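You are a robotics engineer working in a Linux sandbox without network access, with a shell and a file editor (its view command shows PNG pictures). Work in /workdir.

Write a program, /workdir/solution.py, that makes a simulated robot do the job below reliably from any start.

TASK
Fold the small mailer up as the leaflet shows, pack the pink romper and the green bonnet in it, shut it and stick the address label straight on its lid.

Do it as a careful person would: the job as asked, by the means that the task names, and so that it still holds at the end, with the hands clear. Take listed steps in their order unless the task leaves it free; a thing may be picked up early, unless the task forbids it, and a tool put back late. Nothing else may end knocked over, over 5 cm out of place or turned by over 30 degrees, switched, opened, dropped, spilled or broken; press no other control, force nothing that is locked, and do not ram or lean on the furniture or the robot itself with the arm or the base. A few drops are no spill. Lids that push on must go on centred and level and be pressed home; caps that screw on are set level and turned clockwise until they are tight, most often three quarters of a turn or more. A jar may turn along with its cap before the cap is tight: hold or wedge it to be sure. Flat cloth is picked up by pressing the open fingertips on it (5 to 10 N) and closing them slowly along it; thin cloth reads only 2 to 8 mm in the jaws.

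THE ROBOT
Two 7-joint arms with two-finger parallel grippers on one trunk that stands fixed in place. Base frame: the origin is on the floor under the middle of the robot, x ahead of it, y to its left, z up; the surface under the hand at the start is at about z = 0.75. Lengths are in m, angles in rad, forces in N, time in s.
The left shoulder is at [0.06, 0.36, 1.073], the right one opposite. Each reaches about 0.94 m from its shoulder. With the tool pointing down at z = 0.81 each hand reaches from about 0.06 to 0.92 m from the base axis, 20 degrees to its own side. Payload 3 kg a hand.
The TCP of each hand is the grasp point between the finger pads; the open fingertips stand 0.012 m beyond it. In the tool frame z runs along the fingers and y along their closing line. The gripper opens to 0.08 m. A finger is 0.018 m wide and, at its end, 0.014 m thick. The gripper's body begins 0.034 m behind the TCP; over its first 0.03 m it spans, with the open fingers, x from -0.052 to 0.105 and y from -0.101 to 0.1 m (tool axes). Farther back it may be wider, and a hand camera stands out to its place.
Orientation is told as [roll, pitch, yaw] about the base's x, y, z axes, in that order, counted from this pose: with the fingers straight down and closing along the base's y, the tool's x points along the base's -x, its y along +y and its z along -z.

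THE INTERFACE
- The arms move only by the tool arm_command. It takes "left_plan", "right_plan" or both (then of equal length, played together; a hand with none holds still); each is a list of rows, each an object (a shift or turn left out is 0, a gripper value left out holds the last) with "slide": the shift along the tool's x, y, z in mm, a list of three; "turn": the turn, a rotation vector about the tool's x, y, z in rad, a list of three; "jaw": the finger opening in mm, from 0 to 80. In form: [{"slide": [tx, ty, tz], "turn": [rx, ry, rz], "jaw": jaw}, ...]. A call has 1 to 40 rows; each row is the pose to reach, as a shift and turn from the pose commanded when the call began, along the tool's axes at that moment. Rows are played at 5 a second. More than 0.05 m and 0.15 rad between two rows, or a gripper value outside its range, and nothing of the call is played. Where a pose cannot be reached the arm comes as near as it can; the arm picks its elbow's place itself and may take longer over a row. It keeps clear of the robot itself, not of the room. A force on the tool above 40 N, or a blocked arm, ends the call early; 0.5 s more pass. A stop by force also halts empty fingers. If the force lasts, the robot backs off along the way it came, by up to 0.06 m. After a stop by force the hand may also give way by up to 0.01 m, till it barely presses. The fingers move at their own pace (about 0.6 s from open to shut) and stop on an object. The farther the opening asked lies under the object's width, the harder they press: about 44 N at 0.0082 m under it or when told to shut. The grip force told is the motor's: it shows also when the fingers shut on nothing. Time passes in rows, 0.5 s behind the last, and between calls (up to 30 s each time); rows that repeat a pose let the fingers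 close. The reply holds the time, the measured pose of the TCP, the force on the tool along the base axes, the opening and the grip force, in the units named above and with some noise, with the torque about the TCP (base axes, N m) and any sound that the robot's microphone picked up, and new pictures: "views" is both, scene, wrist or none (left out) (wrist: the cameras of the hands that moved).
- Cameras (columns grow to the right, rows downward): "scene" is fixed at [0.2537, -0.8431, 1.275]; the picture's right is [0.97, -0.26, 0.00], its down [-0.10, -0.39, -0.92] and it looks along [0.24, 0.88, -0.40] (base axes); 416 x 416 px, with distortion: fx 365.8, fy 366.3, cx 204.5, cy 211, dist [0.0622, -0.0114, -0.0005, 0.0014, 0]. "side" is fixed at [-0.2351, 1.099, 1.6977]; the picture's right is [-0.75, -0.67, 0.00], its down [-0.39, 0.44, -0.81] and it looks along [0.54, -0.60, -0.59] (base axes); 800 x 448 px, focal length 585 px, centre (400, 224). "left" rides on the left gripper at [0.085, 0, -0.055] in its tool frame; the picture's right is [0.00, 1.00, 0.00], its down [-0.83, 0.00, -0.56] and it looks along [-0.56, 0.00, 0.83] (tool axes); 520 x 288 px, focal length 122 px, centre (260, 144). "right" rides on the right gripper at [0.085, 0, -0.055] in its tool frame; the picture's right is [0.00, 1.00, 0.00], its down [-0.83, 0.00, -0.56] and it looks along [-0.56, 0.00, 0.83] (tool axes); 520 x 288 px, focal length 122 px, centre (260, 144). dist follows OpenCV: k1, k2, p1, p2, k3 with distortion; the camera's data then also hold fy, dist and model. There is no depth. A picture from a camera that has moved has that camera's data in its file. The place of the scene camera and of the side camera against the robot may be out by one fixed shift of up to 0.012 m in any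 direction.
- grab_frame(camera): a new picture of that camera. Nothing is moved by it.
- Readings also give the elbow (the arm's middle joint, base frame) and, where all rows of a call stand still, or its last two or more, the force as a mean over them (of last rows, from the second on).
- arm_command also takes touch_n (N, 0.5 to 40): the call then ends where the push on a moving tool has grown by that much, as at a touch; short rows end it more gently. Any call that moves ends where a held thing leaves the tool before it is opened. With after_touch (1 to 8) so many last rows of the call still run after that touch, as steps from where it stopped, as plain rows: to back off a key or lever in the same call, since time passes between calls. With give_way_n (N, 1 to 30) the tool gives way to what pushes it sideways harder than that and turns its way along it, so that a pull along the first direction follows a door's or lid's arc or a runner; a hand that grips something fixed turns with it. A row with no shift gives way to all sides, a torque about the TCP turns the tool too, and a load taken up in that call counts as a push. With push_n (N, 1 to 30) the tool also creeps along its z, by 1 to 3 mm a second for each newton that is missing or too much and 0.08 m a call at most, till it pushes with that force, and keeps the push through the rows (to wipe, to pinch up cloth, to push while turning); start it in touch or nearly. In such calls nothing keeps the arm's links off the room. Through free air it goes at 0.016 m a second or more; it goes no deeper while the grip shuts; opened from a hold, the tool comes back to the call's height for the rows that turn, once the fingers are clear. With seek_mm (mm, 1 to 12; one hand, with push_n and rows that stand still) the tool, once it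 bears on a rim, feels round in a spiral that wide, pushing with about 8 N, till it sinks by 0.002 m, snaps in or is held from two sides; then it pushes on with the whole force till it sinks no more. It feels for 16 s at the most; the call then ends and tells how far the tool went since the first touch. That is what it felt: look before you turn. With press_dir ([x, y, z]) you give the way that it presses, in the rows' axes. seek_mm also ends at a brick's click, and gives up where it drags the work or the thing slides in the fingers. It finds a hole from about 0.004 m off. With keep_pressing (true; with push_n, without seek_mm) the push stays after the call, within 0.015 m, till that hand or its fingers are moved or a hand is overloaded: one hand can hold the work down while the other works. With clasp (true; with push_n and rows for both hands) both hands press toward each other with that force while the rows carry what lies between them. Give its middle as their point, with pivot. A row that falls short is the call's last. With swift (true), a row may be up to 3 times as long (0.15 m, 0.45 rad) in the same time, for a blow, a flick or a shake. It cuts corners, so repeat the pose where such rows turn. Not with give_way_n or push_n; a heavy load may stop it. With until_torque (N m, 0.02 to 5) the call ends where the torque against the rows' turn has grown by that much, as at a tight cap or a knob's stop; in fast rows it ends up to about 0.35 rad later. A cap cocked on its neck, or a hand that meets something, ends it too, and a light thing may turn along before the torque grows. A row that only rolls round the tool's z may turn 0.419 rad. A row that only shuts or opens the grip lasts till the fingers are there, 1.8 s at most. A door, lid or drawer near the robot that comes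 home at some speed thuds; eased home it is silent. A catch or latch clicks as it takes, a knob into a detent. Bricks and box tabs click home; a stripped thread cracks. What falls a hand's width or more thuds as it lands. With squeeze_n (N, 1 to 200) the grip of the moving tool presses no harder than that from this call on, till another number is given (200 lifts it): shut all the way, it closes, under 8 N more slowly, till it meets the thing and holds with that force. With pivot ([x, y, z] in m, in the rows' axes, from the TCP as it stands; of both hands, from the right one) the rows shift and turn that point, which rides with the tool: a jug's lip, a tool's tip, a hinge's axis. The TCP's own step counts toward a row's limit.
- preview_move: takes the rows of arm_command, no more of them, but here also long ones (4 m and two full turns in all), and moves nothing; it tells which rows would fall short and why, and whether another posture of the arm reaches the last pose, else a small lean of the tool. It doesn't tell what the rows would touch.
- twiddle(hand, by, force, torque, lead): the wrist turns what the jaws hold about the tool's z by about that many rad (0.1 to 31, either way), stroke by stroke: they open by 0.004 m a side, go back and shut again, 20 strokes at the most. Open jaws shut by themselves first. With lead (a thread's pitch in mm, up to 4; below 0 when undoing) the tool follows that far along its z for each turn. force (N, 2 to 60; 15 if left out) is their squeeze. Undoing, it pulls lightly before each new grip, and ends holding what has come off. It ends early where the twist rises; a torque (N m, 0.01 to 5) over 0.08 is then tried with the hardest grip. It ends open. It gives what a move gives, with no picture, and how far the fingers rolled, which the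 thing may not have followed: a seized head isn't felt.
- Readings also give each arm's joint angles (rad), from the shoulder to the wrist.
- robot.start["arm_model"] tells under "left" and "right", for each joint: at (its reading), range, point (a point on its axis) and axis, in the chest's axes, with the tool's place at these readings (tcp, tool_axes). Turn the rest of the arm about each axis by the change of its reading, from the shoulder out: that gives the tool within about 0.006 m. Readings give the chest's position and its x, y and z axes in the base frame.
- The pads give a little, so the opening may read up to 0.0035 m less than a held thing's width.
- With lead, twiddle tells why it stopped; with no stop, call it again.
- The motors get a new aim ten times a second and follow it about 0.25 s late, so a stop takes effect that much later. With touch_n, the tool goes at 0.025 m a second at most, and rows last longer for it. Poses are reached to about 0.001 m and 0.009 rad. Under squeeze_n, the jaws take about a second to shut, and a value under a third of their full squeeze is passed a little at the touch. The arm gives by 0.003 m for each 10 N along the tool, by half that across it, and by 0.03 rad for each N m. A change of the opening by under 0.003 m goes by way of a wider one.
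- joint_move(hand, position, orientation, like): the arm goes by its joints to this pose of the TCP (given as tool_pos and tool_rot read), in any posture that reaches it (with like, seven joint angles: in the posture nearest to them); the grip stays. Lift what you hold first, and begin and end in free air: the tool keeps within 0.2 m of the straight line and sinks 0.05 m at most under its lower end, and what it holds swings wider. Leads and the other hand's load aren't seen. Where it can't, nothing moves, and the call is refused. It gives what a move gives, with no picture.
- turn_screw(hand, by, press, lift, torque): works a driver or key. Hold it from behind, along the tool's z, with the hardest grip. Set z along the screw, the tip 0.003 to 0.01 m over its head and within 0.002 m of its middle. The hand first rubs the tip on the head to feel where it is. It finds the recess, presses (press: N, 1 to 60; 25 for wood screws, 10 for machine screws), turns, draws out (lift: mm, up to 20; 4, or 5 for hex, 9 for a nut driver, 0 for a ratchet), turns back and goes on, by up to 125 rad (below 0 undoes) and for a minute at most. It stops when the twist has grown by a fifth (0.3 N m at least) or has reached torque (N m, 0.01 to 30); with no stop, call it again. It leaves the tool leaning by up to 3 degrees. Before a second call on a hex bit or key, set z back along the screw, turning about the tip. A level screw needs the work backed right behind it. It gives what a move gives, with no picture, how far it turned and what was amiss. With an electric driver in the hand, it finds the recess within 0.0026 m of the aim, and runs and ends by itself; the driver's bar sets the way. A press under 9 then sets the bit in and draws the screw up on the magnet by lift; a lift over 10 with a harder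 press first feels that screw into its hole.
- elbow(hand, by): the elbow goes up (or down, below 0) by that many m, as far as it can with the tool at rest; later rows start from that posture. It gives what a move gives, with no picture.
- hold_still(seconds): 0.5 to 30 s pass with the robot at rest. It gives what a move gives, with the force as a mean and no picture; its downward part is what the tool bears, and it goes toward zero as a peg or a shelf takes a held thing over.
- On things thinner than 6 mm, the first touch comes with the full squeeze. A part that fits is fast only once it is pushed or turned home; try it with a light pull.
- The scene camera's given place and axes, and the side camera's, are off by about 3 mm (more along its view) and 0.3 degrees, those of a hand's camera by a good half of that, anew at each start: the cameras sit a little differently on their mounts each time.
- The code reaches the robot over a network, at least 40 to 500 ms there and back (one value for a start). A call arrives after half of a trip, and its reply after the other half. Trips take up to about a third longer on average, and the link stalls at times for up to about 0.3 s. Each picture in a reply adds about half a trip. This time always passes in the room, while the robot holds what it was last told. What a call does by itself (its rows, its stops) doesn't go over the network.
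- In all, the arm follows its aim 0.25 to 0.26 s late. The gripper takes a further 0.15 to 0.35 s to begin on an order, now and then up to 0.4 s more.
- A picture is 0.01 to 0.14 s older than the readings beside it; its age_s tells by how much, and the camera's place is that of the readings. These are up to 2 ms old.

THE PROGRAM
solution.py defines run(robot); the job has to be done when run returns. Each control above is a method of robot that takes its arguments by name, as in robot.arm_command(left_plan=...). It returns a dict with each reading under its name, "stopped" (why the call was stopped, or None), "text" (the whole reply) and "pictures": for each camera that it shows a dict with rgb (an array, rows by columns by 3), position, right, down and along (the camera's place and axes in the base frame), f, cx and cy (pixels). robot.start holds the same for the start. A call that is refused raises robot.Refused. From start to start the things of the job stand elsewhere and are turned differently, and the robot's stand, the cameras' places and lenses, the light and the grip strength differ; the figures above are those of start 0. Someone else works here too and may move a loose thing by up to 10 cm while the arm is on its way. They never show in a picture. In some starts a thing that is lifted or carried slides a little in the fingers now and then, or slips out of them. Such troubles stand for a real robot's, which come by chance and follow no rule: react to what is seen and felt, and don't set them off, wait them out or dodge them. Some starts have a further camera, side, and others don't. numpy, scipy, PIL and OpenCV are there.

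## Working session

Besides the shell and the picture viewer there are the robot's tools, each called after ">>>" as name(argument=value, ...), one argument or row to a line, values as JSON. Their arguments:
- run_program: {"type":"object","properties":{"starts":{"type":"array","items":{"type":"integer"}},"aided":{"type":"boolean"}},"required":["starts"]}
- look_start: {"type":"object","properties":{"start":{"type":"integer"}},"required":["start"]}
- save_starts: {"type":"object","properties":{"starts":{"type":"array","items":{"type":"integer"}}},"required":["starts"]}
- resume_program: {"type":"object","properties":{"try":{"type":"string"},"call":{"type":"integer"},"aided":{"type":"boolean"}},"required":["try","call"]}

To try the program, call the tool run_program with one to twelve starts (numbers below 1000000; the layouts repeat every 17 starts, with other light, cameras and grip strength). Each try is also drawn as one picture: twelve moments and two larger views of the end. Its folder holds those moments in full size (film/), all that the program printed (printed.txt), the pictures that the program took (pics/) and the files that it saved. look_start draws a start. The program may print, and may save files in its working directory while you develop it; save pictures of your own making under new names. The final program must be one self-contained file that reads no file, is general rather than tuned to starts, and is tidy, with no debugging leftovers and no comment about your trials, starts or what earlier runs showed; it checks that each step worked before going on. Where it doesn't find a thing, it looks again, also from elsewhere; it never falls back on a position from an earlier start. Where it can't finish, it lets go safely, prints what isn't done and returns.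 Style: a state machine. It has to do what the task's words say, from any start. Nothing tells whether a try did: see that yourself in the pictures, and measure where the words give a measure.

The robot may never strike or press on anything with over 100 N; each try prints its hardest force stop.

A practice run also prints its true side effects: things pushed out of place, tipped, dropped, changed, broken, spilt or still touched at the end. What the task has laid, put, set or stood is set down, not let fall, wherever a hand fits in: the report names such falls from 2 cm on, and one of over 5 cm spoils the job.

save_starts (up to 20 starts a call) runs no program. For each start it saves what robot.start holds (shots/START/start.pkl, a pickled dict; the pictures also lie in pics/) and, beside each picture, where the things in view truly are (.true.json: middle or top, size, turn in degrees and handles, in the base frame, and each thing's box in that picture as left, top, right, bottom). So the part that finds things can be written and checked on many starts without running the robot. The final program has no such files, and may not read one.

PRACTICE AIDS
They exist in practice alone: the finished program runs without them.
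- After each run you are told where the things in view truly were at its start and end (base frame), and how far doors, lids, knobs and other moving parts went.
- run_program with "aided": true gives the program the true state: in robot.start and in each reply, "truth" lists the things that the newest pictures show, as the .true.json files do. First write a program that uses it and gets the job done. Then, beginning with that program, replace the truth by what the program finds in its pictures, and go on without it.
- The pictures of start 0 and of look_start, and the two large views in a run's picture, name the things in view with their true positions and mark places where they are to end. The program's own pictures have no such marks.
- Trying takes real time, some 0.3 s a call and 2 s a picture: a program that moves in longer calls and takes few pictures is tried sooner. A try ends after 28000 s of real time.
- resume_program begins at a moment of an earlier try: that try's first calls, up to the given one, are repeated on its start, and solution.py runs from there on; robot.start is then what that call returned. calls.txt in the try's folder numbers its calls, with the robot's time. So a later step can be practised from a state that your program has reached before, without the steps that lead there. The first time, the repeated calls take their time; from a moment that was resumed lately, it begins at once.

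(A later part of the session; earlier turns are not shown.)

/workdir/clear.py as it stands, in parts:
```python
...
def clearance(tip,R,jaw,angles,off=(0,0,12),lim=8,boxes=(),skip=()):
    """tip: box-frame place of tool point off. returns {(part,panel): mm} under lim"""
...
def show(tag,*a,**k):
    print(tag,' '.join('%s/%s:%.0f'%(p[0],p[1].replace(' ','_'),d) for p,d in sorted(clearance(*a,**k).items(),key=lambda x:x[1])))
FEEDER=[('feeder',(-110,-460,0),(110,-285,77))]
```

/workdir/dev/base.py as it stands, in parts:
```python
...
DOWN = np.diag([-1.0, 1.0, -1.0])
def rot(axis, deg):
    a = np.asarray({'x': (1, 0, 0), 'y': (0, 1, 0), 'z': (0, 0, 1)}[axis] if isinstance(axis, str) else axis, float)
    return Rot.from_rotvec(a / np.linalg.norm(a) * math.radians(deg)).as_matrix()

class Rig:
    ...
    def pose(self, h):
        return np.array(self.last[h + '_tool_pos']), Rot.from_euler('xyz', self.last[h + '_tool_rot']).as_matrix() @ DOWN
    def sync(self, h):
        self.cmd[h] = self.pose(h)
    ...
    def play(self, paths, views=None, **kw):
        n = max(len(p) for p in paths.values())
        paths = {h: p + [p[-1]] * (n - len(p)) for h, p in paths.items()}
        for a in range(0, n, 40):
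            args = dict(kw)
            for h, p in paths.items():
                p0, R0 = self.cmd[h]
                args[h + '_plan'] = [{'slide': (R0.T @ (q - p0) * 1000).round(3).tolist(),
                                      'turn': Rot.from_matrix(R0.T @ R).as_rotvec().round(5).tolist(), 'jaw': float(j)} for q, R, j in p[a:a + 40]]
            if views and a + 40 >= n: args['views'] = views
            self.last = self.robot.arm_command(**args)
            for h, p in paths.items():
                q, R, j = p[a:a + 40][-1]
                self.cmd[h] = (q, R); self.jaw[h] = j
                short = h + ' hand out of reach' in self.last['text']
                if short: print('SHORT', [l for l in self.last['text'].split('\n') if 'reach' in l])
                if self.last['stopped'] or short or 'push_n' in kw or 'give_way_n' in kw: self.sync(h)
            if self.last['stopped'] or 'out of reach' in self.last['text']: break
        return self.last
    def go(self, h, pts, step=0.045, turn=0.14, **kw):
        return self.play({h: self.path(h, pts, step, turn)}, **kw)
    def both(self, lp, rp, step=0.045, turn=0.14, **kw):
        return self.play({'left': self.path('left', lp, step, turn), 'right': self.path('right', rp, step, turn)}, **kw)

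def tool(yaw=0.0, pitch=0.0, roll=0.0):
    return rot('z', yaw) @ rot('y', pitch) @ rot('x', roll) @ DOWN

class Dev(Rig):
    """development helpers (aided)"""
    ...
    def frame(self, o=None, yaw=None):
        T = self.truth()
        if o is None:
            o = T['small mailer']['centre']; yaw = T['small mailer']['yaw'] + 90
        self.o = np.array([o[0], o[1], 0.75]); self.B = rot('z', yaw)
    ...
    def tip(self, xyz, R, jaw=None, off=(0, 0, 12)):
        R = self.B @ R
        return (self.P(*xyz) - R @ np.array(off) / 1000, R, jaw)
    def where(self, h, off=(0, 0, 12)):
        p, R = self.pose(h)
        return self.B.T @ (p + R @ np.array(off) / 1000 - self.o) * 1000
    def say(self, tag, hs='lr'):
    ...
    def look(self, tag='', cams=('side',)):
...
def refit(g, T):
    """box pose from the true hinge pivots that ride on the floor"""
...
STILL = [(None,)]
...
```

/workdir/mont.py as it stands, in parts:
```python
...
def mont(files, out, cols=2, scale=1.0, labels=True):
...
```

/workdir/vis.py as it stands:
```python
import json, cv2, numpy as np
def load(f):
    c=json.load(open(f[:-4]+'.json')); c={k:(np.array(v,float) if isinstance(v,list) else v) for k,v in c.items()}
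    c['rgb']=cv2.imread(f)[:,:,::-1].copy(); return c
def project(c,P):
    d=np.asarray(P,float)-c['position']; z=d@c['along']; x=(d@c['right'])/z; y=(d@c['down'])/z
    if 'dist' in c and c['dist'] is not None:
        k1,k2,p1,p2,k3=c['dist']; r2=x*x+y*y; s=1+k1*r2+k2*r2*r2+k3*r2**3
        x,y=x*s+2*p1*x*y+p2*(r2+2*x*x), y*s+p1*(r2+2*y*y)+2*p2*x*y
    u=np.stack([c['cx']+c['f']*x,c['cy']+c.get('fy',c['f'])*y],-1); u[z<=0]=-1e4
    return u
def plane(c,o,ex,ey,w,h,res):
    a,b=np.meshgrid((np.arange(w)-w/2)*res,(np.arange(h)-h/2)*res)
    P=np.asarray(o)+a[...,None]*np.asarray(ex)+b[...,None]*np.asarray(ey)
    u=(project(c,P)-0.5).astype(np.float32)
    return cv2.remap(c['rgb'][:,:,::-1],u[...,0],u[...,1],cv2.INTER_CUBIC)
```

```bash
cd /workdir
cat > dev/e4.py <<'EOF'
def run(robot):
    g = Dev(robot); g.frame((0.459,-0.0495), -1.0)
    T=g.look('',('right','side')); refit(g,T)
    sd=lambda a: math.sin(math.radians(a)); cd=lambda a: math.cos(math.radians(a))
    lam=22; Rp=rot('y',15)@tool(0); Rq=rot('y',-lam)@tool(0)
    pin=lambda z: g.tip((34,-52,z),Rp,80,off=(-9,0,12))
    def push(a,d,dx=0,dz=0,c=110):
        e=np.array([-48.5-65*cd(a)-1.25*sd(a),c,1.25+65*sd(a)-1.25*cd(a)])
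        return g.tip(e+[dx,0,dz],Rq,80,off=(-9,0,12-d))
    g.both([push(0,12,-30,80),push(0,12,-8,20),push(0,12,-6)],[pin(60),pin(7)]); g.say('near')
    g.go('right',[pin(-3.5)]+STILL*2,step=0.002); g.say('pin','r')
    g.go('left',[push(0,12,4)],step=0.001,touch_n=2); g.say('touch')
    dx=g.where('left',(-9,0,0))[0]+113.5; print('dx',dx)
    for a,d,e in ((5,9,1),(12,8,1),(20,8,1),(30,8,0.5),(45,10,0),(60,12,0)):
        g.go('left',[push(a,d,dx+e)]+STILL*2,step=0.003); g.say('a%d'%a); g.look('',('left',))
        if g.last['stopped']: return
    def face(a,s=54): return g.tip((-48.5-s*cd(a)-1.25*sd(a)+dx,110,1.25+s*sd(a)-1.25*cd(a)),Rq,80,off=(-9,0,12))
    for a in (75,90,115,80):
        g.go('left',[face(a)]+STILL*2,step=0.006); g.say('a%d'%a); g.look('',('left',))
        if g.last['stopped']: return
    g.go('left',[face(60),face(70,130)]); g.look('free',('left','side'))
EOF
cat dev/base.py dev/e4.py > solution.py
```

```text
(no output)
```

>>> resume_program(
  try="013_start9",
  call=6,
  aided=true,
)

```text
start 9: the program ran to its end; ended at 48 s after 28 calls; force stops 0; side effects: order box is still touched; picture: runs/015_start9/film.png
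truly, at the start (base frame, m): small mailer middle [0.488, -0.049, 0.751], turned -91.0 degrees; pink romper middle [0.526, 0.274, 0.758], turned 7.0 degrees; small mailer inside top [0.492, -0.049, 0.753], turned -91.0 degrees; green bonnet middle [0.495, 0.393, 0.759], turned 9.0 degrees; address label middle [0.458, -0.452, 0.825], turned -81.0 degrees; small mailer left inner wall middle [0.492, 0.158, 0.751], turned to -0.0 degrees (shut 90.0, open 0.0); small mailer left wall top middle [0.491, 0.123, 0.751], turned to -0.0 degrees (shut 90.0, open 0.0); small mailer left outer wall middle [0.49, 0.087, 0.751], turned to -0.0 degrees (shut 90.0, open 0.0); small mailer left back ear middle [0.57, 0.071, 0.751], turned to 0.0 degrees (shut 90.0, open 0.0); small mailer right back ear middle [0.565, -0.171, 0.751], turned to 0.0 degrees (shut 90.0, open 0.0); small mailer right lid wing middle [0.646, -0.167, 0.751], turned to 0.0 degrees (shut 90.0, open 0.0); small mailer left front ear middle [0.411, 0.074, 0.751], turned to -0.0 degrees (shut 90.0, open 0.0); small mailer right wall top middle [0.485, -0.221, 0.751], turned to -0.0 degrees (shut 90.0, open 0.0); small mailer right inner wall middle [0.484, -0.256, 0.751], turned to -0.0 degrees (shut 90.0, open 0.0); small mailer right outer wall middle [0.485, -0.185, 0.751], turned to -0.0 degrees (shut 90.0, open 0.0); small mailer left lid wing middle [0.65, 0.064, 0.751], turned to 0.0 degrees (shut 90.0, open 0.0)
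truly, at the end (base frame, m): small mailer middle [0.461, -0.048, 0.751], turned -91.0 degrees; pink romper middle [0.526, 0.274, 0.758], turned 7.0 degrees; small mailer inside top [0.465, -0.048, 0.753], turned -91.0 degrees; green bonnet middle [0.495, 0.393, 0.759], turned 9.0 degrees; address label middle [0.458, -0.452, 0.825], turned -81.0 degrees; small mailer back wall middle [0.543, -0.05, 0.751], turned to 0.0 degrees (shut 90.0, open 0.0); small mailer right back ear middle [0.538, -0.171, 0.752], turned to 0.0 degrees (shut 90.0, open 0.0); small mailer right outer wall middle [0.459, -0.184, 0.752], turned to 0.0 degrees (shut 90.0, open 0.0); small mailer front wall middle [0.381, -0.046, 0.752], turned to 0.0 degrees (shut 90.0, open 0.0); small mailer right wall top middle [0.458, -0.22, 0.752], turned to -0.0 degrees (shut 90.0, open 0.0); small mailer right front ear middle [0.379, -0.167, 0.752], turned to 0.0 degrees (shut 90.0, open 0.0); small mailer left front ear middle [0.385, 0.075, 0.752], turned to -0.0 degrees (shut 90.0, open 0.0); small mailer lid middle [0.622, -0.051, 0.752], turned to -0.0 degrees (shut 90.0, open 0.0); small mailer right lid wing middle [0.619, -0.167, 0.752], turned to 0.0 degrees (shut 90.0, open 0.0); small mailer right inner wall middle [0.457, -0.255, 0.752], turned to 0.0 degrees (shut 90.0, open 0.0); small mailer left outer wall middle [0.464, 0.088, 0.752], turned to 0.0 degrees (shut 90.0, open 0.0)
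truly, parts that move: small mailer left inner wall turns from 90 (shut) to 0 (open) degrees: -0 at the start, -0 to -0 on the way, 0 at the end; small mailer left wall top turns from 90 (shut) to 0 (open) degrees: -0 at the start, -0 to -0 on the way, -0 at the end; small mailer left outer wall turns from 90 (shut) to 0 (open) degrees: -0 at the start, -0 to -0 on the way, 0 at the end; small mailer left back ear turns from 90 (shut) to 0 (open) degrees: 0 at the start, 0 to 0 on the way, 0 at the end; small mailer right back ear turns from 90 (shut) to 0 (open) degrees: 0 at the start, 0 to 0 on the way, 0 at the end; small mailer right lid wing turns from 90 (shut) to 0 (open) degrees: 0 at the start, 0 to 0 on the way, 0 at the end; small mailer left front ear turns from 90 (shut) to 0 (open) degrees: -0 at the start, -0 to -0 on the way, -0 at the end; small mailer right wall top turns from 90 (shut) to 0 (open) degrees: -0 at the start, -0 to -0 on the way, -0 at the end
  LOOK   box[-0.0, 0.0, 2.0] yaw-1 tilt0
  frame 0.4593 -0.0486 -1.0 n=7
near t=17 l(-124.9 109.8 -14.8) F(-0.1 0.2 0.2) w79.6 g0 r(24.1 -51.7 9.9) F(0.4 0.5 -0.4) w79.7 g0
pin t=20 r(24.9 -51.4 5.2) F(-5.8 -3.5 16.5) w79.7 g0
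touch t=22 l(-120.5 109.2 -14.6) F(0.3 0.1 0.4) w79.6 g0 r(24.9 -51.3 5.5) F(-1.4 0.2 2.4) w79.7 g0 STOP row 7 (left hand): the force on the tool changed by as much as was asked; the commanded pose now lies on the row's line
dx -3.166524787756188
a5 t=23 l(-120.7 110.1 -6.7) F(-0.8 0.5 -0.6) w79.5 g0 r(24.9 -51.3 5.5) F(0.3 -0.9 0.3) w79.9 g0
  LOOK   box[1.0, 1.0, 1.0] yaw-1 tilt0
a12 t=25 l(-119.2 110.0 2.1) F(0.5 -0.1 0.5) w79.6 g0 r(25.0 -51.3 5.5) F(0.7 0.7 -0.3) w79.9 g0
  LOOK   box[2.0, 1.0, 1.0] yaw-1 tilt0
a20 t=28 l(-117.2 110.2 11.4) F(-1.2 -0.3 0.3) w79.6 g0 r(25.0 -51.3 5.5) F(0.0 -0.3 0.3) w79.9 g0
  LOOK   box[2.0, 1.0, 1.0] yaw-1 tilt0
a30 t=30 l(-113.2 110.4 21.3) F(0.3 0.3 -0.4) w79.6 g0 r(25.0 -51.3 5.5) F(-0.7 1.6 1.1) w79.9 g0
  LOOK   box[2.0, 1.0, 1.0] yaw-1 tilt0
a45 t=33 l(-103.1 110.7 32.7) F(0.1 -0.1 0.1) w79.6 g0 r(25.0 -51.4 5.5) F(0.3 0.6 2.3) w79.9 g0
  LOOK   box[2.0, 1.0, 1.0] yaw-1 tilt0
a60 t=35 l(-89.1 110.2 41.7) F(0.4 0.2 -0.2) w79.6 g0 r(25.0 -51.3 5.5) F(-0.3 0.5 2.3) w79.9 g0
  LOOK   box[2.0, 1.0, 1.0] yaw-1 tilt0
a75 t=37 l(-74.7 110.1 49.8) F(0.4 0.1 0.7) w79.6 g0 r(25.0 -51.4 5.5) F(-0.8 -0.3 1.5) w79.9 g0
  LOOK   box[2.0, 1.0, 1.0] yaw-1 tilt0
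a90 t=39 l(-61.0 110.2 51.9) F(-0.1 0.4 -0.7) w79.6 g0 r(24.9 -51.4 5.5) F(-0.3 0.1 1.9) w79.9 g0
  LOOK   box[2.0, 1.0, 1.0] yaw-1 tilt0
a115 t=42 l(-38.6 110.1 46.8) F(-0.7 0.1 0.5) w79.6 g0 r(24.9 -51.3 5.5) F(-1.0 0.2 0.9) w79.9 g0
  LOOK   box[2.0, 1.0, 1.0] yaw-1 tilt0
a80 t=44 l(-70.5 110.3 50.4) F(-0.6 0.3 -0.5) w79.6 g0 r(24.9 -51.4 5.5) F(-0.2 -0.2 0.8) w79.9 g0
  LOOK   box[2.0, 1.0, 1.0] yaw-1 tilt0
  LOOK free  box[2.0, 1.0, 1.0] yaw-1 tilt0
```

```bash
cd /workdir; grep -A6 '## touch' runs/015_start9/log.txt | cut -c1-700; ls runs/015_start9/pics | grep png; python3 - <<'EOF'
from vis import *; from mont import mont
import glob
fs=sorted(glob.glob('runs/015_start9/pics/*left.png'))
c=load(fs[1]); 
ims=[cv2.resize(cv2.imread(f),None,fx=1.5,fy=1.5,interpolation=cv2.INTER_CUBIC) for f in (fs[1],fs[4])]
c=load(sorted(glob.glob('runs/015_start9/pics/*right.png'))[1])
ims.append(plane(c,[0.42,-0.1,0.75],[0,-1,0],[-1,0,0],780,432,0.0005))
ims.append(cv2.resize(cv2.imread('runs/015_start9/film/05_'+[f for f in sorted(glob.glob('runs/015_start9/film/05_*'))][0].split('05_')[-1]),(780,432)))
mont(ims,'v/a.png',2)
EOF
```

```text
## touch
t: 21.7
left_tool_pos: [0.3362, 0.0627, 0.7465]
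left_tool_rot: [0.002, -0.384, -0.017]
left_wrist_force: [0.3, 0.1, 0.4]
left_wrist_torque: [-0.01, 0.0, 0.0]
left_width: 0.0796
009_right.png
010_side.png
017_left.png
019_left.png
021_left.png
024_left.png
026_left.png
029_left.png
031_left.png
033_left.png
036_left.png
038_left.png
041_left.png
042_side.pngTraceback (most recent call last):
  File "<stdin>", line 6, in <module>
IndexError: list index out of range
```

View /workdir/v/a.png

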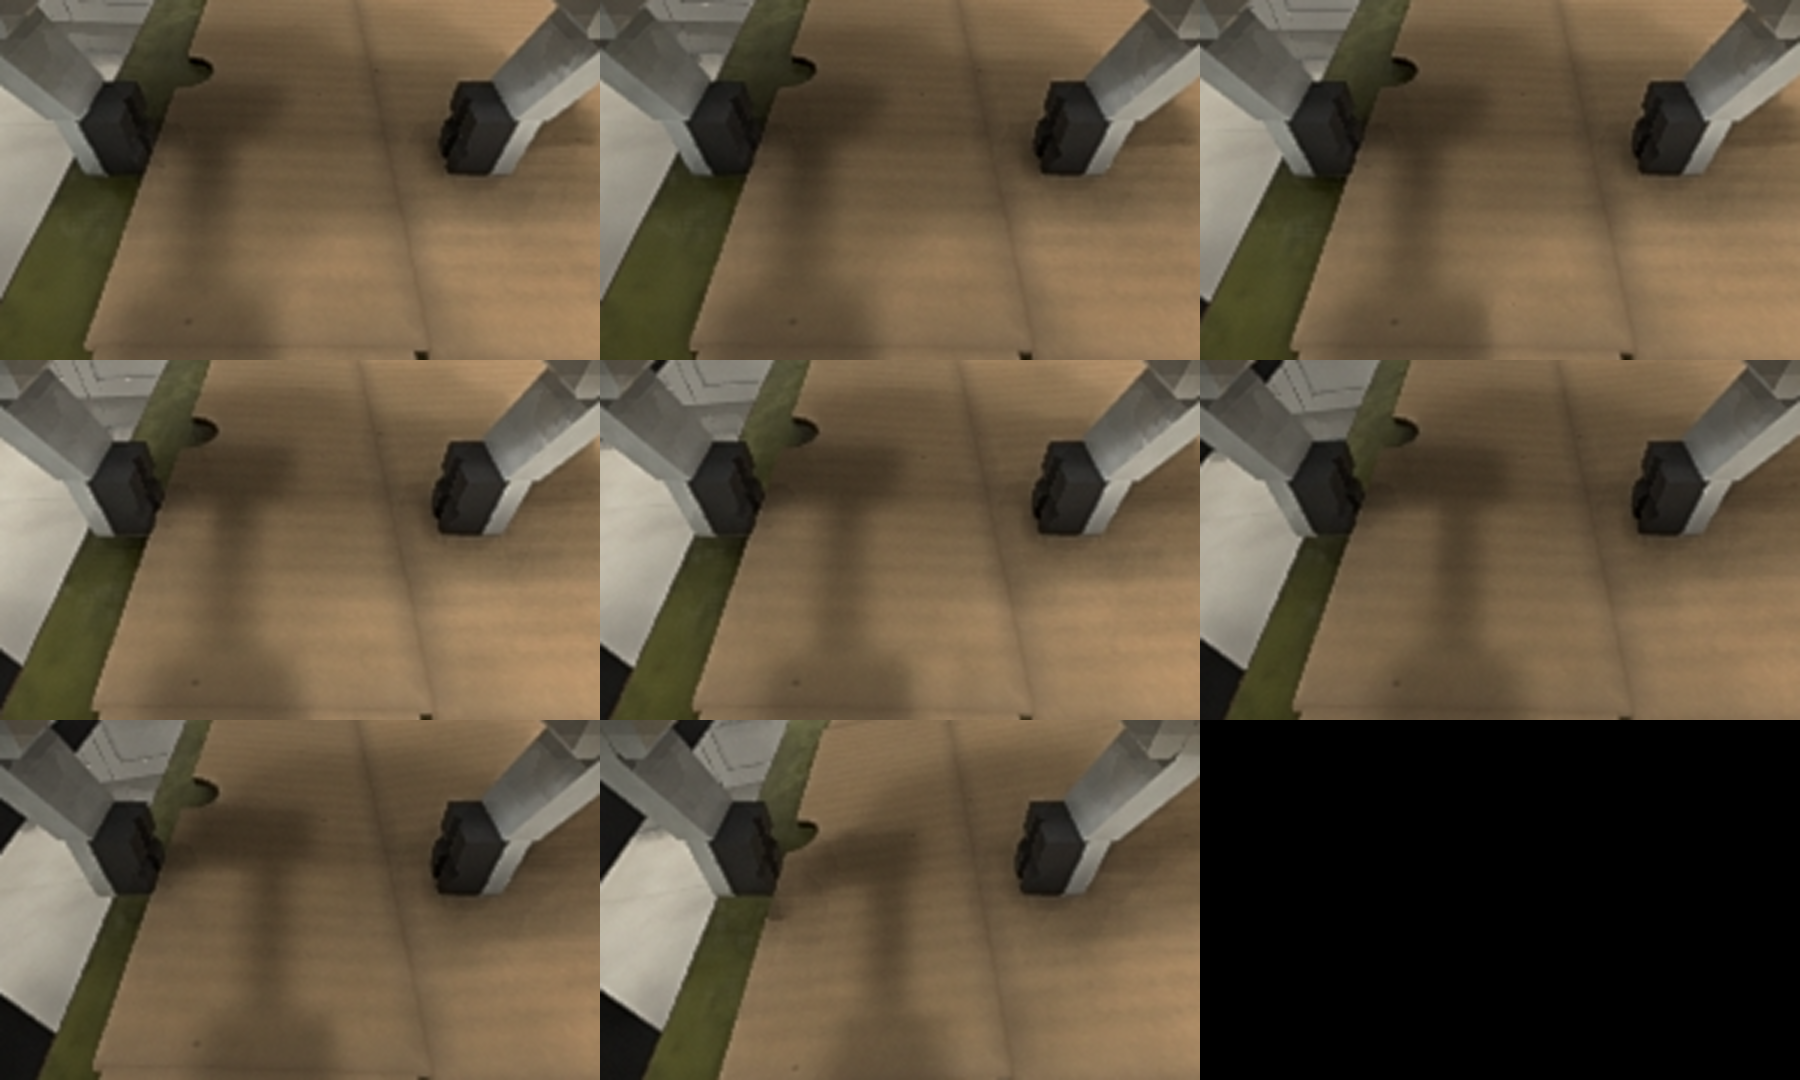

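```bash
cd /workdir && grep -A22 '## touch' runs/015_start9/log.txt | tail -8 | cut -c1-600; python3 - <<'EOF'
from vis import *; from mont import mont
import glob
fs=sorted(glob.glob('runs/015_start9/pics/*left.png'))
ims=[cv2.resize(cv2.imread(f),None,fx=1.2,fy=1.2,interpolation=cv2.INTER_CUBIC) for f in (fs[0],fs[3])]
c=load('runs/015_start9/pics/009_right.png')
ims.append(plane(c,[0.40,-0.1,0.75],[0,-1,0],[-1,0,0],624,345,0.0005))
c=load(fs[-1]); ims.append(plane(c,[0.40,0.05,0.75],[0,-1,0],[-1,0,0],624,345,0.0005))
mont(ims,'v/a.png',2)
EOF
```

```text
right_finger_force: 0.0
right_joint angles: [0.344, 0.531, 0.166, 2.201, 0.075, 0.648, 0.452]
right_elbow: [0.2712, -0.2683, 1.3038]
left joints allow a turn about the tool's z of: [6.109, -1.571]
chest position: [-0.0001, 0.0001, 1.0731]
chest axes: [[1.0, 0.0, 0.0001], [0.0, 1.0, 0.0], [-0.0001, 0.0, 1.0]]
stopped in row 7 (left hand): the force on the tool changed by as much as was asked; the commanded pose now lies on the row's line, as far along as the tool got
## a5
```

View /workdir/v/a.png

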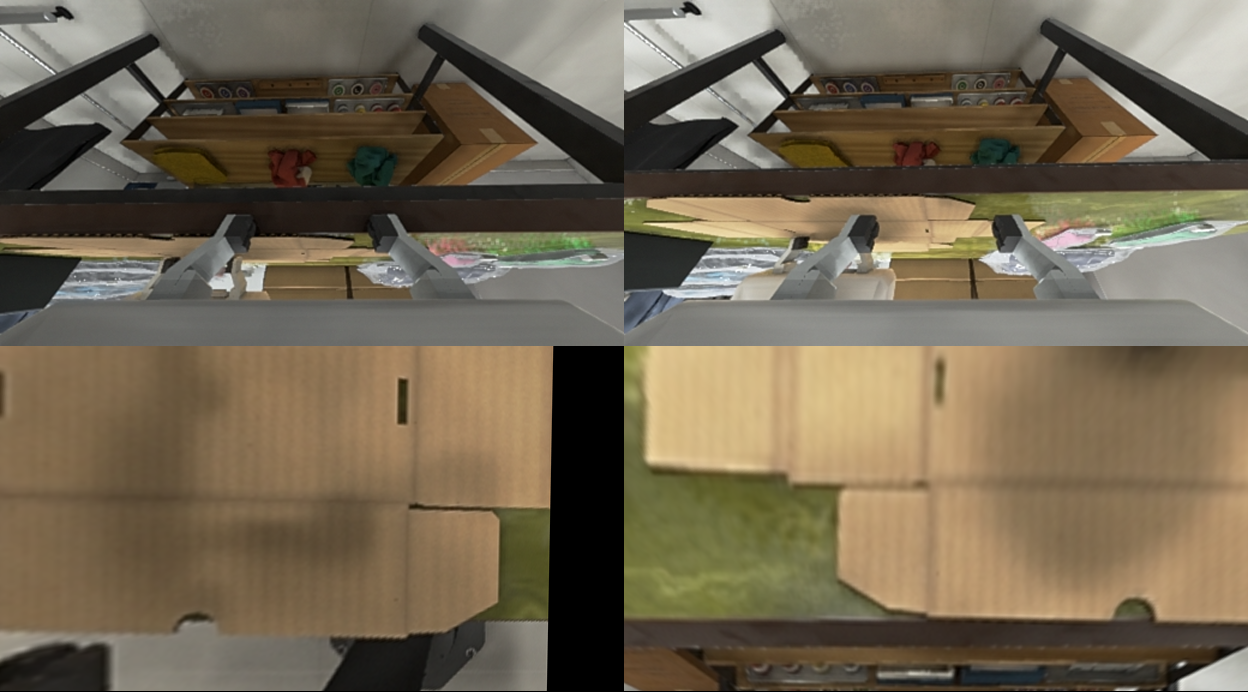

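```bash
cd /workdir
cat > t1.py <<'EOF'
exec(open('clear.py').read())
sd=lambda a: math.sin(math.radians(a)); cd=lambda a: math.cos(math.radians(a))
print('C pin'); 
for X,l in ((0,15),(5,18),(10,20),(10,15)):
    for th in (80,88): show('X%d l%d th%d'%(X,l,th),(X,50,2.5),rot('y',-l)@tool(0),80,dict(front=90,back=th),off=(9,0,12),lim=14,skip=('floor','left outer'))
print('C lift (right)')
for th,d,t in ((0,0,0),(20,0,0),(35,0,0),(50,12,12),(65,20,22),(82,22,28)):
    R=rot('x',t)@tool(82)
    show('th%d'%th,(48.5+146*cd(th)+1.25*sd(th),-108,1.25+146*sd(th)-1.25*cd(th)),R,80,dict(front=90,back=th),off=(-9,-40,12-d),lim=14,skip=('floor',),boxes=FEEDER)
print('D')
for t in (28,35):
  for th in (60,90,105,118):
    R=rot('x',t)@tool(90)
    s=146 if th<=80 else 132; d=15 if th<=80 else 0
    show('t%d th%d'%(t,th),(48.5+s*cd(th)+1.25*sd(th),-112,1.25+s*sd(th)-1.25*cd(th)),R,80,dict(front=90,back=th),off=(-9,-40,12-d),lim=14,boxes=FEEDER)
print('D pin')
for Y,t in ((175,15),(185,12),(165,20)):
    for th in (90,118): show('Y%d t%d th%d'%(Y,t,th),(0,Y,2.5),rot('x',-t)@tool(-90),66,dict(front=90,back=th),off=(9,0,12),lim=14,skip=('left outer','left inner','left top'))
print('hook left back ear')
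best=[]
for psi in (-30,-15,0,15):
  for tau in (0,10,20):
    for lam in (25,33,40):
        R=rot('z',psi)@rot('x',-tau)@rot('y',-lam)@tool(0)
        for X in range(52,75,2):
            c=clearance((X,132,40),R,80,dict(front=90,back=90),off=(9,-55,12),lim=20)
            if min([v for k,v in c.items() if k[1]=='left back ear']+[9])>=2: break
        o={k:v for k,v in c.items() if k[1]!='left back ear'}
        k=min(o,key=o.get) if o else None
        best.append((round(o[k]) if k else 20,psi,tau,lam,X,k))
for b in sorted(best,key=lambda b:-b[0])[:10]: print(b)
EOF
python3 t1.py
```

```text
C pin
X0 l15 th80 pilot/lid:12 palm/front:13
X0 l15 th88 pilot/lid:0 pilot/tuck:0 blk/lid:5 blk/back:6 palm/front:13
X5 l18 th80 palm/front:13 blk/lid:13
X5 l18 th88 pilot/lid:0 pilot/tuck:1 blk/lid:3 blk/back:7 palm/front:13
X10 l20 th80 blk/lid:11 blk/back:13
X10 l20 th88 pilot/lid:0 blk/lid:1 pilot/tuck:1 blk/back:8
X10 l15 th80 pilot/lid:3 blk/lid:4 blk/back:6 pilot/tuck:9
X10 l15 th88 blk/lid:0 pilot/lid:0 pilot/tuck:0 blk/back:3
C lift (right)
th0 tip+/back:0 tip+/right_back_ear:0 tip-/right_wing:0 tip+/right_wing:1 tip+/lid:5
th20 tip-/right_wing:0
th35 tip-/right_wing:0
th50 tip-/right_wing:1 fin-/right_wing:4
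th65 fin-/right_wing:1 tip-/right_wing:1 tip-/lid:12
th82 tip-/right_wing:0 fin-/right_wing:0 tip-/lid:7 fin-/lid:13
D
t28 th60 tip-/right_wing:1 fin-/right_wing:3
t28 th90 tip-/right_wing:0 fin-/right_wing:2
t28 th105 tip-/right_wing:0 fin-/right_wing:2 blk/tuck:14
t28 th118 tip-/right_wing:0 fin-/right_wing:3
t35 th60 tip-/right_wing:1 fin-/right_wing:2 tip-/lid:13
t35 th90 tip-/right_wing:0 fin-/right_wing:0
t35 th105 tip-/right_wing:0 fin-/right_wing:1
t35 th118 tip-/right_wing:0 fin-/right_wing:1
D pin
Y175 t15 th90 tip-/left_front_ear:14 tip+/left_back_ear:14
Y175 t15 th118 blk/left_wing:0 tip+/left_back_ear:14 tip-/left_front_ear:14
Y185 t12 th90 
Y185 t12 th118 blk/left_wing:0
Y165 t20 th90 tip+/left_back_ear:4 tip-/left_front_ear:4 fin-/left_front_ear:9 fin+/left_back_ear:9 palm/left_front_ear:12 palm/left_back_ear:12
Y165 t20 th118 blk/left_wing:0 tip+/left_back_ear:4 tip-/left_front_ear:4 fin-/left_front_ear:9 fin+/left_back_ear:9 palm/left_front_ear:12 palm/left_wing:13
hook left back ear
(0, -30, 0, 25, 60, ('palm', 'left wing'))
(0, -30, 0, 33, 62, ('palm', 'left wing'))
(0, -30, 0, 40, 64, ('palm', 'left wing'))
(0, -30, 10, 25, 56, ('palm', 'left wing'))
(0, -30, 10, 33, 58, ('palm', 'left wing'))
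(0, -30, 10, 40, 62, ('palm', 'left wing'))
(0, -30, 20, 25, 56, ('palm', 'left wing'))
(0, -30, 20, 33, 58, ('palm', 'left wing'))
(0, -30, 20, 40, 60, ('palm', 'left wing'))
(0, -15, 0, 25, 60, ('palm', 'lid'))
```

```bash
cd /workdir && python3 - <<'EOF'
s=open('dev/base.py').read()
s=s.replace("""                if self.last['stopped'] or short or 'push_n' in kw or 'give_way_n' in kw: self.sync(h)
""","""                q1, R1 = self.pose(h)
                off = np.linalg.norm(q1 - q) > 0.0012 or np.linalg.norm(Rot.from_matrix(R1.T @ R).as_rotvec()) > 0.012
                if short or 'push_n' in kw or 'give_way_n' in kw or (off and np.linalg.norm(self.last[h + '_wrist_force']) < 2.5): self.sync(h)
            if self.last['stopped']:
                for h in self.cmd: self.sync(h)
""")
s+='''
sd = lambda a: math.sin(math.radians(a))
cd = lambda a: math.cos(math.radians(a))
HAND = {1: 'left', -1: 'right'}
class Halt(Exception): pass
def aim(s, yaw=0, lean=0, tilt=0):
    """lean: hand's top toward the robot; tilt: hand's top toward its own side"""
    return rot('x', -s * tilt) @ rot('y', -lean) @ rot('z', s * yaw) @ DOWN
def at(g, s, xyz, R, jaw=None, off=(0, 0, 12)):
    return g.tip((xyz[0], s * xyz[1], xyz[2]), R, jaw, (off[0], s * off[1], off[2]))
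def mv(g, s, pts, tag=None, must=True, **kw):
    g.go(HAND[s], pts, **kw)
    bad = must and (g.last['stopped'] or 'out of reach' in g.last['text'])
    if tag or bad: g.say(tag or 'BAD', HAND[s][0])
    if bad: raise Halt
def mv2(g, pts, tag=None, must=True, **kw):
    g.both(pts[1], pts[-1], **kw)
    bad = must and (g.last['stopped'] or 'out of reach' in g.last['text'])
    if tag or bad: g.say(tag or 'BAD')
    if bad: raise Halt
def press(g, s, n=20):
    R = g.cmd[HAND[s]][1]
    mv(g, s, STILL * 5, 'pin', push_n=n, keep_pressing=True, press_dir=(R.T @ [0, 0, -1]).round(4).tolist())
def rel(g, s, d, jaw=None):
    p, R = g.cmd[HAND[s]]
    return (p + g.B @ np.array([d[0], s * d[1], d[2]]) / 1000, R, jaw)
def script(robot, o, yaw, *steps):
    g = Dev(robot); g.frame(o, yaw)
    try:
        for f in steps: f(g)
    except Halt: print('halted'); g.look('', ('side', 'left', 'right'))
    print('FRAME', g.o[:2].round(4), round(math.degrees(math.atan2(g.B[1, 0], g.B[0, 0])), 2))
'''
open('dev/base.py','w').write(s)
EOF
cat > dev/steps.py <<'EOF'
def pull(g, d=55):
    two=lambda x,z: {s:[at(g,s,(x,205,z),aim(s),0)] for s in (1,-1)}
    mv2(g,two(62,120)); mv2(g,two(62,6)); mv2(g,two(62,0),step=0.002)
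    mv2(g,two(53-d,0),'pulled',step=0.004)
    mv2(g,{s:[rel(g,s,(4,0,2)),rel(g,s,(4,0,110),80)] for s in (1,-1)})
    refit(g,g.look('',('left','right')))

def front(g, s=1):
    Rp=aim(-s,lean=-15); Rq=aim(s,lean=22)
    pin=lambda z: at(g,-s,(34,52,z),Rp,80,(-9,0,12))
    def push(a,d,dx=0,dz=0):
        return at(g,s,(-48.5-65*cd(a)-1.25*sd(a)+dx,110,1.25+65*sd(a)-1.25*cd(a)+dz),Rq,80,(-9,0,12-d))
    mv2(g,{s:[push(0,12,-30,80),push(0,12,-10,20),push(0,12,-6)],-s:[pin(60),pin(6)]})
    mv(g,-s,[pin(0)],step=0.002); press(g,-s)
    mv(g,s,[push(0,12,4)],must=False,step=0.001,touch_n=2); g.say('touch')
    dx=g.where(HAND[s],(-9,0,0))[0]+113.5; print('dx',dx)
    for a,d,e in ((5,9,1),(12,8,1),(25,8,1),(45,10,0),(60,12,0)):
        mv(g,s,[push(a,d,dx+e)]+STILL,'a%d'%a,step=0.003)
        if a in(12,45): T=g.look('',(HAND[s],))
        if a==45 and T['front wall']['now']<30: raise Halt
    face=lambda a,r=54: at(g,s,(-48.5-r*cd(a)-1.25*sd(a)+dx,110,1.25+r*sd(a)-1.25*cd(a)),Rq,80,(-9,0,12))
    mv(g,s,[face(75),face(90)]+STILL*2,'a90',step=0.008)
    mv(g,s,[face(103),face(115)]+STILL*2,'a115',step=0.008); g.look('',(HAND[s],))
    mv(g,s,[face(95),face(70),face(70,110)],step=0.02); 
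    mv2(g,{s:[rel(g,s,(0,60,50))],-s:[rel(g,-s,(0,0,120))]}); refit(g,g.look('free',(HAND[s],'side')))

def back(g, s=-1):
    Rp=aim(-s,lean=17)
    pin=lambda z: at(g,-s,(0,50,z),Rp,80,(9,0,12))
    def lift(a,d,dx=0,dz=0,t=0,r=146,y=108):
        return at(g,s,(48.5+r*cd(a)+1.25*sd(a)+dx,y,1.25+r*sd(a)-1.25*cd(a)+dz),aim(s,-82,0,t),80,(-9,41,12-d))
    mv2(g,{s:[lift(0,0,10,130),lift(0,0,6,8)],-s:[pin(130),pin(130),pin(6)]})
    mv2(g,{s:[lift(0,0,6,0.8)],-s:[pin(0)]},step=0.002); press(g,-s)
    mv(g,s,[lift(0,0,-5,0.8)],must=False,step=0.001,touch_n=2); g.say('touch')
    dx=g.where(HAND[s],(-9,41*s,12))[0]-194.5; print('dx',dx)
    for a,d,e,t in ((0,0,2,0),(4,0,2.5,0),(10,0,2.5,0),(17,0,2.5,0),(25,0,2,0),(35,2,1,0),(50,12,0,12),(65,18,0,22),(78,20,0,25)):
        mv(g,s,[lift(a,d,dx-e,0.8,t)]+STILL,'a%d'%a,step=0.006,turn=0.05)
        if a in(10,35,78): T=g.look('',(HAND[s],))
        if a==35 and T.get('back wall',{'now':99})['now']<20: raise Halt
    mv(g,s,[lift(60,18,dx,0,25),lift(42,18,dx,0,25)],step=0.02); g.look('rest',(HAND[s],))
    flap=lambda z: at(g,-s,(0,200,z),aim(-s,-90,0,15),66,(9,0,12))
    mv(g,-s,[rel(g,-s,(-20,0,110)),at(g,-s,(-30,200,110),aim(-s,-45,0,15),66),flap(60),flap(6)])
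    mv(g,-s,[flap(0)],step=0.002); press(g,-s)
    mv(g,s,[lift(a,15,dx,0,30,y=112) for a in (50,60,70,80)]+STILL,'d80',step=0.015); g.look('',(HAND[s],))
    mv(g,s,[lift(a,0,dx,0,32,134,112) for a in (90,100,108,116,121)]+STILL,'d121',step=0.015); g.look('',(HAND[s],'side'))
    mv(g,s,[lift(a,0,dx,0,32,134,112) for a in (105,90,75)]+[lift(75,0,dx,30,32,134,190)],step=0.025); refit(g,g.look('rest',(HAND[s],'side')))
EOF
cat > dev/e5.py <<'EOF'
def run(robot):
    script(robot,(0.4882,-0.049),-1.0,pull,front,back)
EOF
cat dev/base.py dev/steps.py dev/e5.py > solution.py
```

```text
(no output)
```

>>> run_program(
  starts=[9],
  aided=true,
)

```text
start 9: the program ran to its end; ended at 6 s after 6 calls; force stops 1, the hardest at 40 N; side effects: none; picture: runs/016_start9/film.png
truly, at the start (base frame, m): small mailer middle [0.488, -0.049, 0.751], turned -91.0 degrees; pink romper middle [0.526, 0.274, 0.758], turned 7.0 degrees; small mailer inside top [0.492, -0.049, 0.753], turned -91.0 degrees; green bonnet middle [0.495, 0.393, 0.759], turned 9.0 degrees; address label middle [0.458, -0.452, 0.825], turned -81.0 degrees; small mailer left inner wall middle [0.492, 0.158, 0.751], turned to -0.0 degrees (shut 90.0, open 0.0); small mailer left wall top middle [0.491, 0.123, 0.751], turned to -0.0 degrees (shut 90.0, open 0.0); small mailer left outer wall middle [0.49, 0.087, 0.751], turned to -0.0 degrees (shut 90.0, open 0.0); small mailer left back ear middle [0.57, 0.071, 0.751], turned to 0.0 degrees (shut 90.0, open 0.0); small mailer right back ear middle [0.565, -0.171, 0.751], turned to 0.0 degrees (shut 90.0, open 0.0); small mailer right lid wing middle [0.646, -0.167, 0.751], turned to 0.0 degrees (shut 90.0, open 0.0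); small mailer left front ear middle [0.411, 0.074, 0.751], turned to -0.0 degrees (shut 90.0, open 0.0); small mailer right wall top middle [0.485, -0.221, 0.751], turned to -0.0 degrees (shut 90.0, open 0.0); small mailer right inner wall middle [0.484, -0.256, 0.751], turned to -0.0 degrees (shut 90.0, open 0.0); small mailer right outer wall middle [0.485, -0.185, 0.751], turned to -0.0 degrees (shut 90.0, open 0.0); small mailer left lid wing middle [0.65, 0.064, 0.751], turned to 0.0 degrees (shut 90.0, open 0.0)
truly, at the end (base frame, m): small mailer middle [0.488, -0.049, 0.751], turned -91.0 degrees; pink romper middle [0.526, 0.274, 0.758], turned 7.0 degrees; small mailer inside top [0.492, -0.049, 0.753], turned -91.0 degrees; green bonnet middle [0.495, 0.393, 0.759], turned 9.0 degrees; address label middle [0.458, -0.452, 0.825], turned -81.0 degrees; small mailer left inner wall middle [0.492, 0.158, 0.751], turned to -0.0 degrees (shut 90.0, open 0.0); small mailer right inner wall middle [0.484, -0.256, 0.751], turned to -0.0 degrees (shut 90.0, open 0.0); small mailer left wall top middle [0.491, 0.123, 0.751], turned to -0.0 degrees (shut 90.0, open 0.0); small mailer right wall top middle [0.485, -0.221, 0.751], turned to -0.0 degrees (shut 90.0, open 0.0); small mailer left back ear middle [0.57, 0.071, 0.751], turned to 0.0 degrees (shut 90.0, open 0.0); small mailer right back ear middle [0.565, -0.171, 0.751], turned to 0.0 degrees (shut 90.0, open 0.0); small mailer left outer wall middle [0.49, 0.087, 0.751], turned to -0.0 degrees (shut 90.0, open 0.0); small mailer right outer wall middle [0.485, -0.185, 0.751], turned to -0.0 degrees (shut 90.0, open 0.0); small mailer right lid wing middle [0.646, -0.167, 0.751], turned to 0.0 degrees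 (shut 90.0, open 0.0); small mailer left lid wing middle [0.65, 0.064, 0.751], turned to 0.0 degrees (shut 90.0, open 0.0); small mailer left front ear middle [0.411, 0.074, 0.751], turned to -0.0 degrees (shut 90.0, open 0.0)
truly, parts that move: small mailer left inner wall turns from 90 (shut) to 0 (open) degrees: -0 at the start, -0 to -0 on the way, -0 at the end; small mailer left wall top turns from 90 (shut) to 0 (open) degrees: -0 at the start, -0 to -0 on the way, -0 at the end; small mailer left outer wall turns from 90 (shut) to 0 (open) degrees: -0 at the start, -0 to -0 on the way, -0 at the end; small mailer left back ear turns from 90 (shut) to 0 (open) degrees: 0 at the start, 0 to 0 on the way, 0 at the end; small mailer right back ear turns from 90 (shut) to 0 (open) degrees: 0 at the start, 0 to 0 on the way, 0 at the end; small mailer right lid wing turns from 90 (shut) to 0 (open) degrees: 0 at the start, 0 to 0 on the way, 0 at the end; small mailer left front ear turns from 90 (shut) to 0 (open) degrees: -0 at the start, -0 to -0 on the way, -0 at the end; small mailer right wall top turns from 90 (shut) to 0 (open) degrees: -0 at the start, -0 to -0 on the way, -0 at the end
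BAD t=5 l(62.4 205.0 0.6) F(0.5 -0.7 0.3) w0.4 g1 r(63.1 -204.8 0.9) F(0.0 -0.2 0.3) w0.0 g26 STOP row 4 (left hand): the force on the tool passed its limit at 40 N (the readings are from after the stop); the commanded
halted
  LOOK   box[-0.0, -0.0, 1.0] yaw-1 tilt0
FRAME [ 0.4882 -0.049 ] -1.0
```

```bash
cd /workdir && python3 - <<'EOF'
s=open('dev/base.py').read()
a=s.index("                q1, R1 = self.pose(h)"); b=s.index("            if self.last['stopped']:\n")
s=s[:a]+"                if short or 'push_n' in kw or 'give_way_n' in kw: self.sync(h)\n"+s[b:]
s=s.replace("def rel(g","""def unpin(g, s):
    mv(g, s, [rel(g, s, (0, 0, 16))] + STILL * 2); p = g.cmd[HAND[s]][0]; g.sync(HAND[s]); print('unpin off', np.round((g.cmd[HAND[s]][0] - p) * 1000, 1))
def rel(g""")
open('dev/base.py','w').write(s)
s=open('dev/steps.py').read()
s=s.replace("    mv2(g,{s:[rel(g,s,(0,60,50))]","    unpin(g,-s); mv2(g,{s:[rel(g,s,(0,60,50))]").replace("    mv(g,-s,[rel(g,-s,(-20,0,110))","    unpin(g,-s); mv(g,-s,[rel(g,-s,(-20,0,110))")
s=s.replace("mv2(g,two(62,120)); mv2(g,two(62,6));","mv2(g,two(62,120)); mv2(g,two(62,6),'low');")
open('dev/steps.py','w').write(s)
EOF
cat dev/base.py dev/steps.py dev/e5.py > solution.py
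```

```text
(no output)
```

>>> run_program(
  starts=[9],
  aided=true,
)

```text
start 9: the program ran to its end; ended at 30 s after 20 calls; force stops 0; side effects: order box is still touched; order box front is still touched; order box right side is still touched; picture: runs/017_start9/film.png
truly, at the start (base frame, m): small mailer middle [0.488, -0.049, 0.751], turned -91.0 degrees; pink romper middle [0.526, 0.274, 0.758], turned 7.0 degrees; small mailer inside top [0.492, -0.049, 0.753], turned -91.0 degrees; green bonnet middle [0.495, 0.393, 0.759], turned 9.0 degrees; address label middle [0.458, -0.452, 0.825], turned -81.0 degrees; small mailer left inner wall middle [0.492, 0.158, 0.751], turned to -0.0 degrees (shut 90.0, open 0.0); small mailer left wall top middle [0.491, 0.123, 0.751], turned to -0.0 degrees (shut 90.0, open 0.0); small mailer left outer wall middle [0.49, 0.087, 0.751], turned to -0.0 degrees (shut 90.0, open 0.0); small mailer left back ear middle [0.57, 0.071, 0.751], turned to 0.0 degrees (shut 90.0, open 0.0); small mailer right back ear middle [0.565, -0.171, 0.751], turned to 0.0 degrees (shut 90.0, open 0.0); small mailer right lid wing middle [0.646, -0.167, 0.751], turned to 0.0 degrees (shut 90.0, open 0.0); small mailer left front ear middle [0.411, 0.074, 0.751], turned to -0.0 degrees (shut 90.0, open 0.0); small mailer right wall top middle [0.485, -0.221, 0.751], turned to -0.0 degrees (shut 90.0, open 0.0); small mailer right inner wall middle [0.484, -0.256, 0.751], turned to -0.0 degrees (shut 90.0, open 0.0); small mailer right outer wall middle [0.485, -0.185, 0.751], turned to -0.0 degrees (shut 90.0, open 0.0); small mailer left lid wing middle [0.65, 0.064, 0.751], turned to 0.0 degrees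 (shut 90.0, open 0.0)
truly, at the end (base frame, m): small mailer middle [0.439, -0.047, 0.757], turned -93.0 degrees; pink romper middle [0.526, 0.274, 0.758], turned 7.0 degrees; small mailer inside top [0.443, -0.047, 0.758], turned -93.0 degrees; green bonnet middle [0.495, 0.393, 0.759], turned 9.0 degrees; address label middle [0.458, -0.452, 0.825], turned -81.0 degrees; small mailer left front ear middle [0.37, 0.078, 0.779], turned to 0.0 degrees (shut 90.0, open 0.0); small mailer back wall middle [0.52, -0.05, 0.751], turned to 7.1 degrees (shut 90.0, open 0.0); small mailer right back ear middle [0.513, -0.171, 0.751], turned to 0.1 degrees (shut 90.0, open 0.0); small mailer right outer wall middle [0.433, -0.183, 0.758], turned to 1.5 degrees (shut 90.0, open 0.0); small mailer front wall middle [0.363, -0.043, 0.779], turned to 22.6 degrees (shut 90.0, open 0.0); small mailer right wall top middle [0.432, -0.218, 0.759], turned to -0.0 degrees (shut 90.0, open 0.0); small mailer right front ear middle [0.359, -0.164, 0.779], turned to 0.0 degrees (shut 90.0, open 0.0); small mailer left outer wall middle [0.446, 0.089, 0.758], turned to 1.0 degrees (shut 90.0, open 0.0); small mailer left wall top middle [0.447, 0.125, 0.759], turned to -0.0 degrees (shut 90.0, open 0.0); small mailer lid middle [0.599, -0.054, 0.752], turned to -0.0 degrees (shut 90.0, open 0.0); small mailer right lid wing middle [0.593, -0.17, 0.752], turned to 0.0 degrees (shut 90.0, open 0.0)
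truly, parts that move: small mailer left inner wall turns from 90 (shut) to 0 (open) degrees: -0 at the start, -0 to -0 on the way, 0 at the end; small mailer left wall top turns from 90 (shut) to 0 (open) degrees: -0 at the start, -0 to -0 on the way, -0 at the end; small mailer left outer wall turns from 90 (shut) to 0 (open) degrees: -0 at the start, -0 to 1 on the way, 1 at the end; small mailer left back ear turns from 90 (shut) to 0 (open) degrees: 0 at the start, 0 to 0 on the way, 0 at the end; small mailer right back ear turns from 90 (shut) to 0 (open) degrees: 0 at the start, 0 to 0.1 on the way, 0.1 at the end; small mailer right lid wing turns from 90 (shut) to 0 (open) degrees: 0 at the start, 0 to 0 on the way, 0 at the end; small mailer left front ear turns from 90 (shut) to 0 (open) degrees: -0 at the start, -0 to -0 on the way, 0 at the end; small mailer right wall top turns from 90 (shut) to 0 (open) degrees: -0 at the start, -0 to -0 on the way, -0 at the end
low t=3 l(61.2 205.2 7.1) F(-0.1 -0.2 0.8) w0.4 g30 r(60.4 -204.9 5.2) F(0.3 0.7 -0.1) w0.0 g27
pulled t=8 l(-2.2 205.2 0.3) F(0.3 -0.9 1.1) w0.4 g30 r(-1.8 -204.9 0.4) F(0.9 0.4 1.5) w0.0 g26
  LOOK   box[-55.0, 0.0, 1.0] yaw-1 tilt0
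  frame 0.4327 -0.0480 -0.9 n=7
pin t=18 r(24.9 -51.5 5.2) F(-7.0 -3.2 19.1) w80.2 g0
touch t=21 l(-116.0 110.5 -13.6) F(0.1 -0.3 1.2) w79.9 g0 r(25.6 -51.2 5.3) F(-6.5 -1.9 22.0) w80.2 g0 STOP row 9 (left hand): the force on the tool changed by as much as was asked; the commanded pose now lies on the row's line
dx 1.3593788283407093
a5 t=22 l(-117.2 109.5 -6.9) F(0.1 0.0 -0.1) w79.5 g0
a12 t=24 l(-116.1 108.9 1.5) F(-2.2 1.2 -0.5) w79.5 g0
  LOOK  bw=1 fw=7 box[1.0, 1.0, 2.0] yaw-1 tilt1
a25 t=26 l(-112.4 110.0 16.2) F(-4.5 2.1 -1.6) w79.6 g0
a45 t=28 l(-101.5 110.3 33.6) F(-9.6 3.3 1.3) w79.3 g0
  LOOK  bw=8 fw=21 low=1 row=2 box[6.0, 1.0, 8.0] yaw-3 tilt8
halted
  LOOK  bw=7 fw=22 low=1 row=2 box[6.0, 1.0, 7.0] yaw-3 tilt7
FRAME [ 0.4327 -0.048 ] -0.91
```

```bash
cd /workdir && python3 - <<'EOF'
s=open('dev/steps.py').read()
s=s.replace("Rp=aim(-s,lean=-15)","Rp=aim(-s,lean=-22)").replace("(34,52,z)","(8,50,z)")
s=s.replace(",110,1.25+65",",105,1.25+65").replace("+dx,110,1.25+r","+dx,105,1.25+r")
s=s.replace("push(0,12,","push(0,16,").replace("g.where(HAND[s],(-9,0,0))","g.where(HAND[s],(-9,0,-4))")
s=s.replace("((5,9,1),(12,8,1),(25,8,1),(45,10,0),(60,12,0))","((5,13,1.5),(12,11,1.5),(25,9,1.5),(45,8,0.5),(60,8,0))")
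s=s.replace("lambda a,r=54","lambda a,r=56")
s=s.replace("mv(g,-s,[pin(0)],step=0.002); press(g,-s)\n    mv(g,s,[push","mv(g,-s,[pin(0),pin(-2)],step=0.002); mv(g,-s,[rel(g,-s,(-3,0,0))]); press(g,-s,24)\n    mv(g,s,[push")
s=s.replace("+STILL,'a%d'%a","+STILL*2,'a%d'%a")
s=s.replace("def front(g, s=1):\n","def front(g, s=1):\n    refit(g,g.look('',('left','right')))\n")
open('dev/steps.py','w').write(s)
EOF
cat > dev/e5.py <<'EOF'
def run(robot):
    script(robot,(0.4327,-0.048),-0.9,front,back)
EOF
cat dev/base.py dev/steps.py dev/e5.py > solution.py; head -9 runs/017_start9/calls.txt
```

```text
1 1.7 s arm_command
2 3.0 s arm_command
3 4.3 s arm_command
4 8.3 s arm_command
5 9.8 s arm_command
6 10.0 s grab_frame
7 10.3 s grab_frame
8 15.2 s arm_command
9 16.5 s arm_command
```

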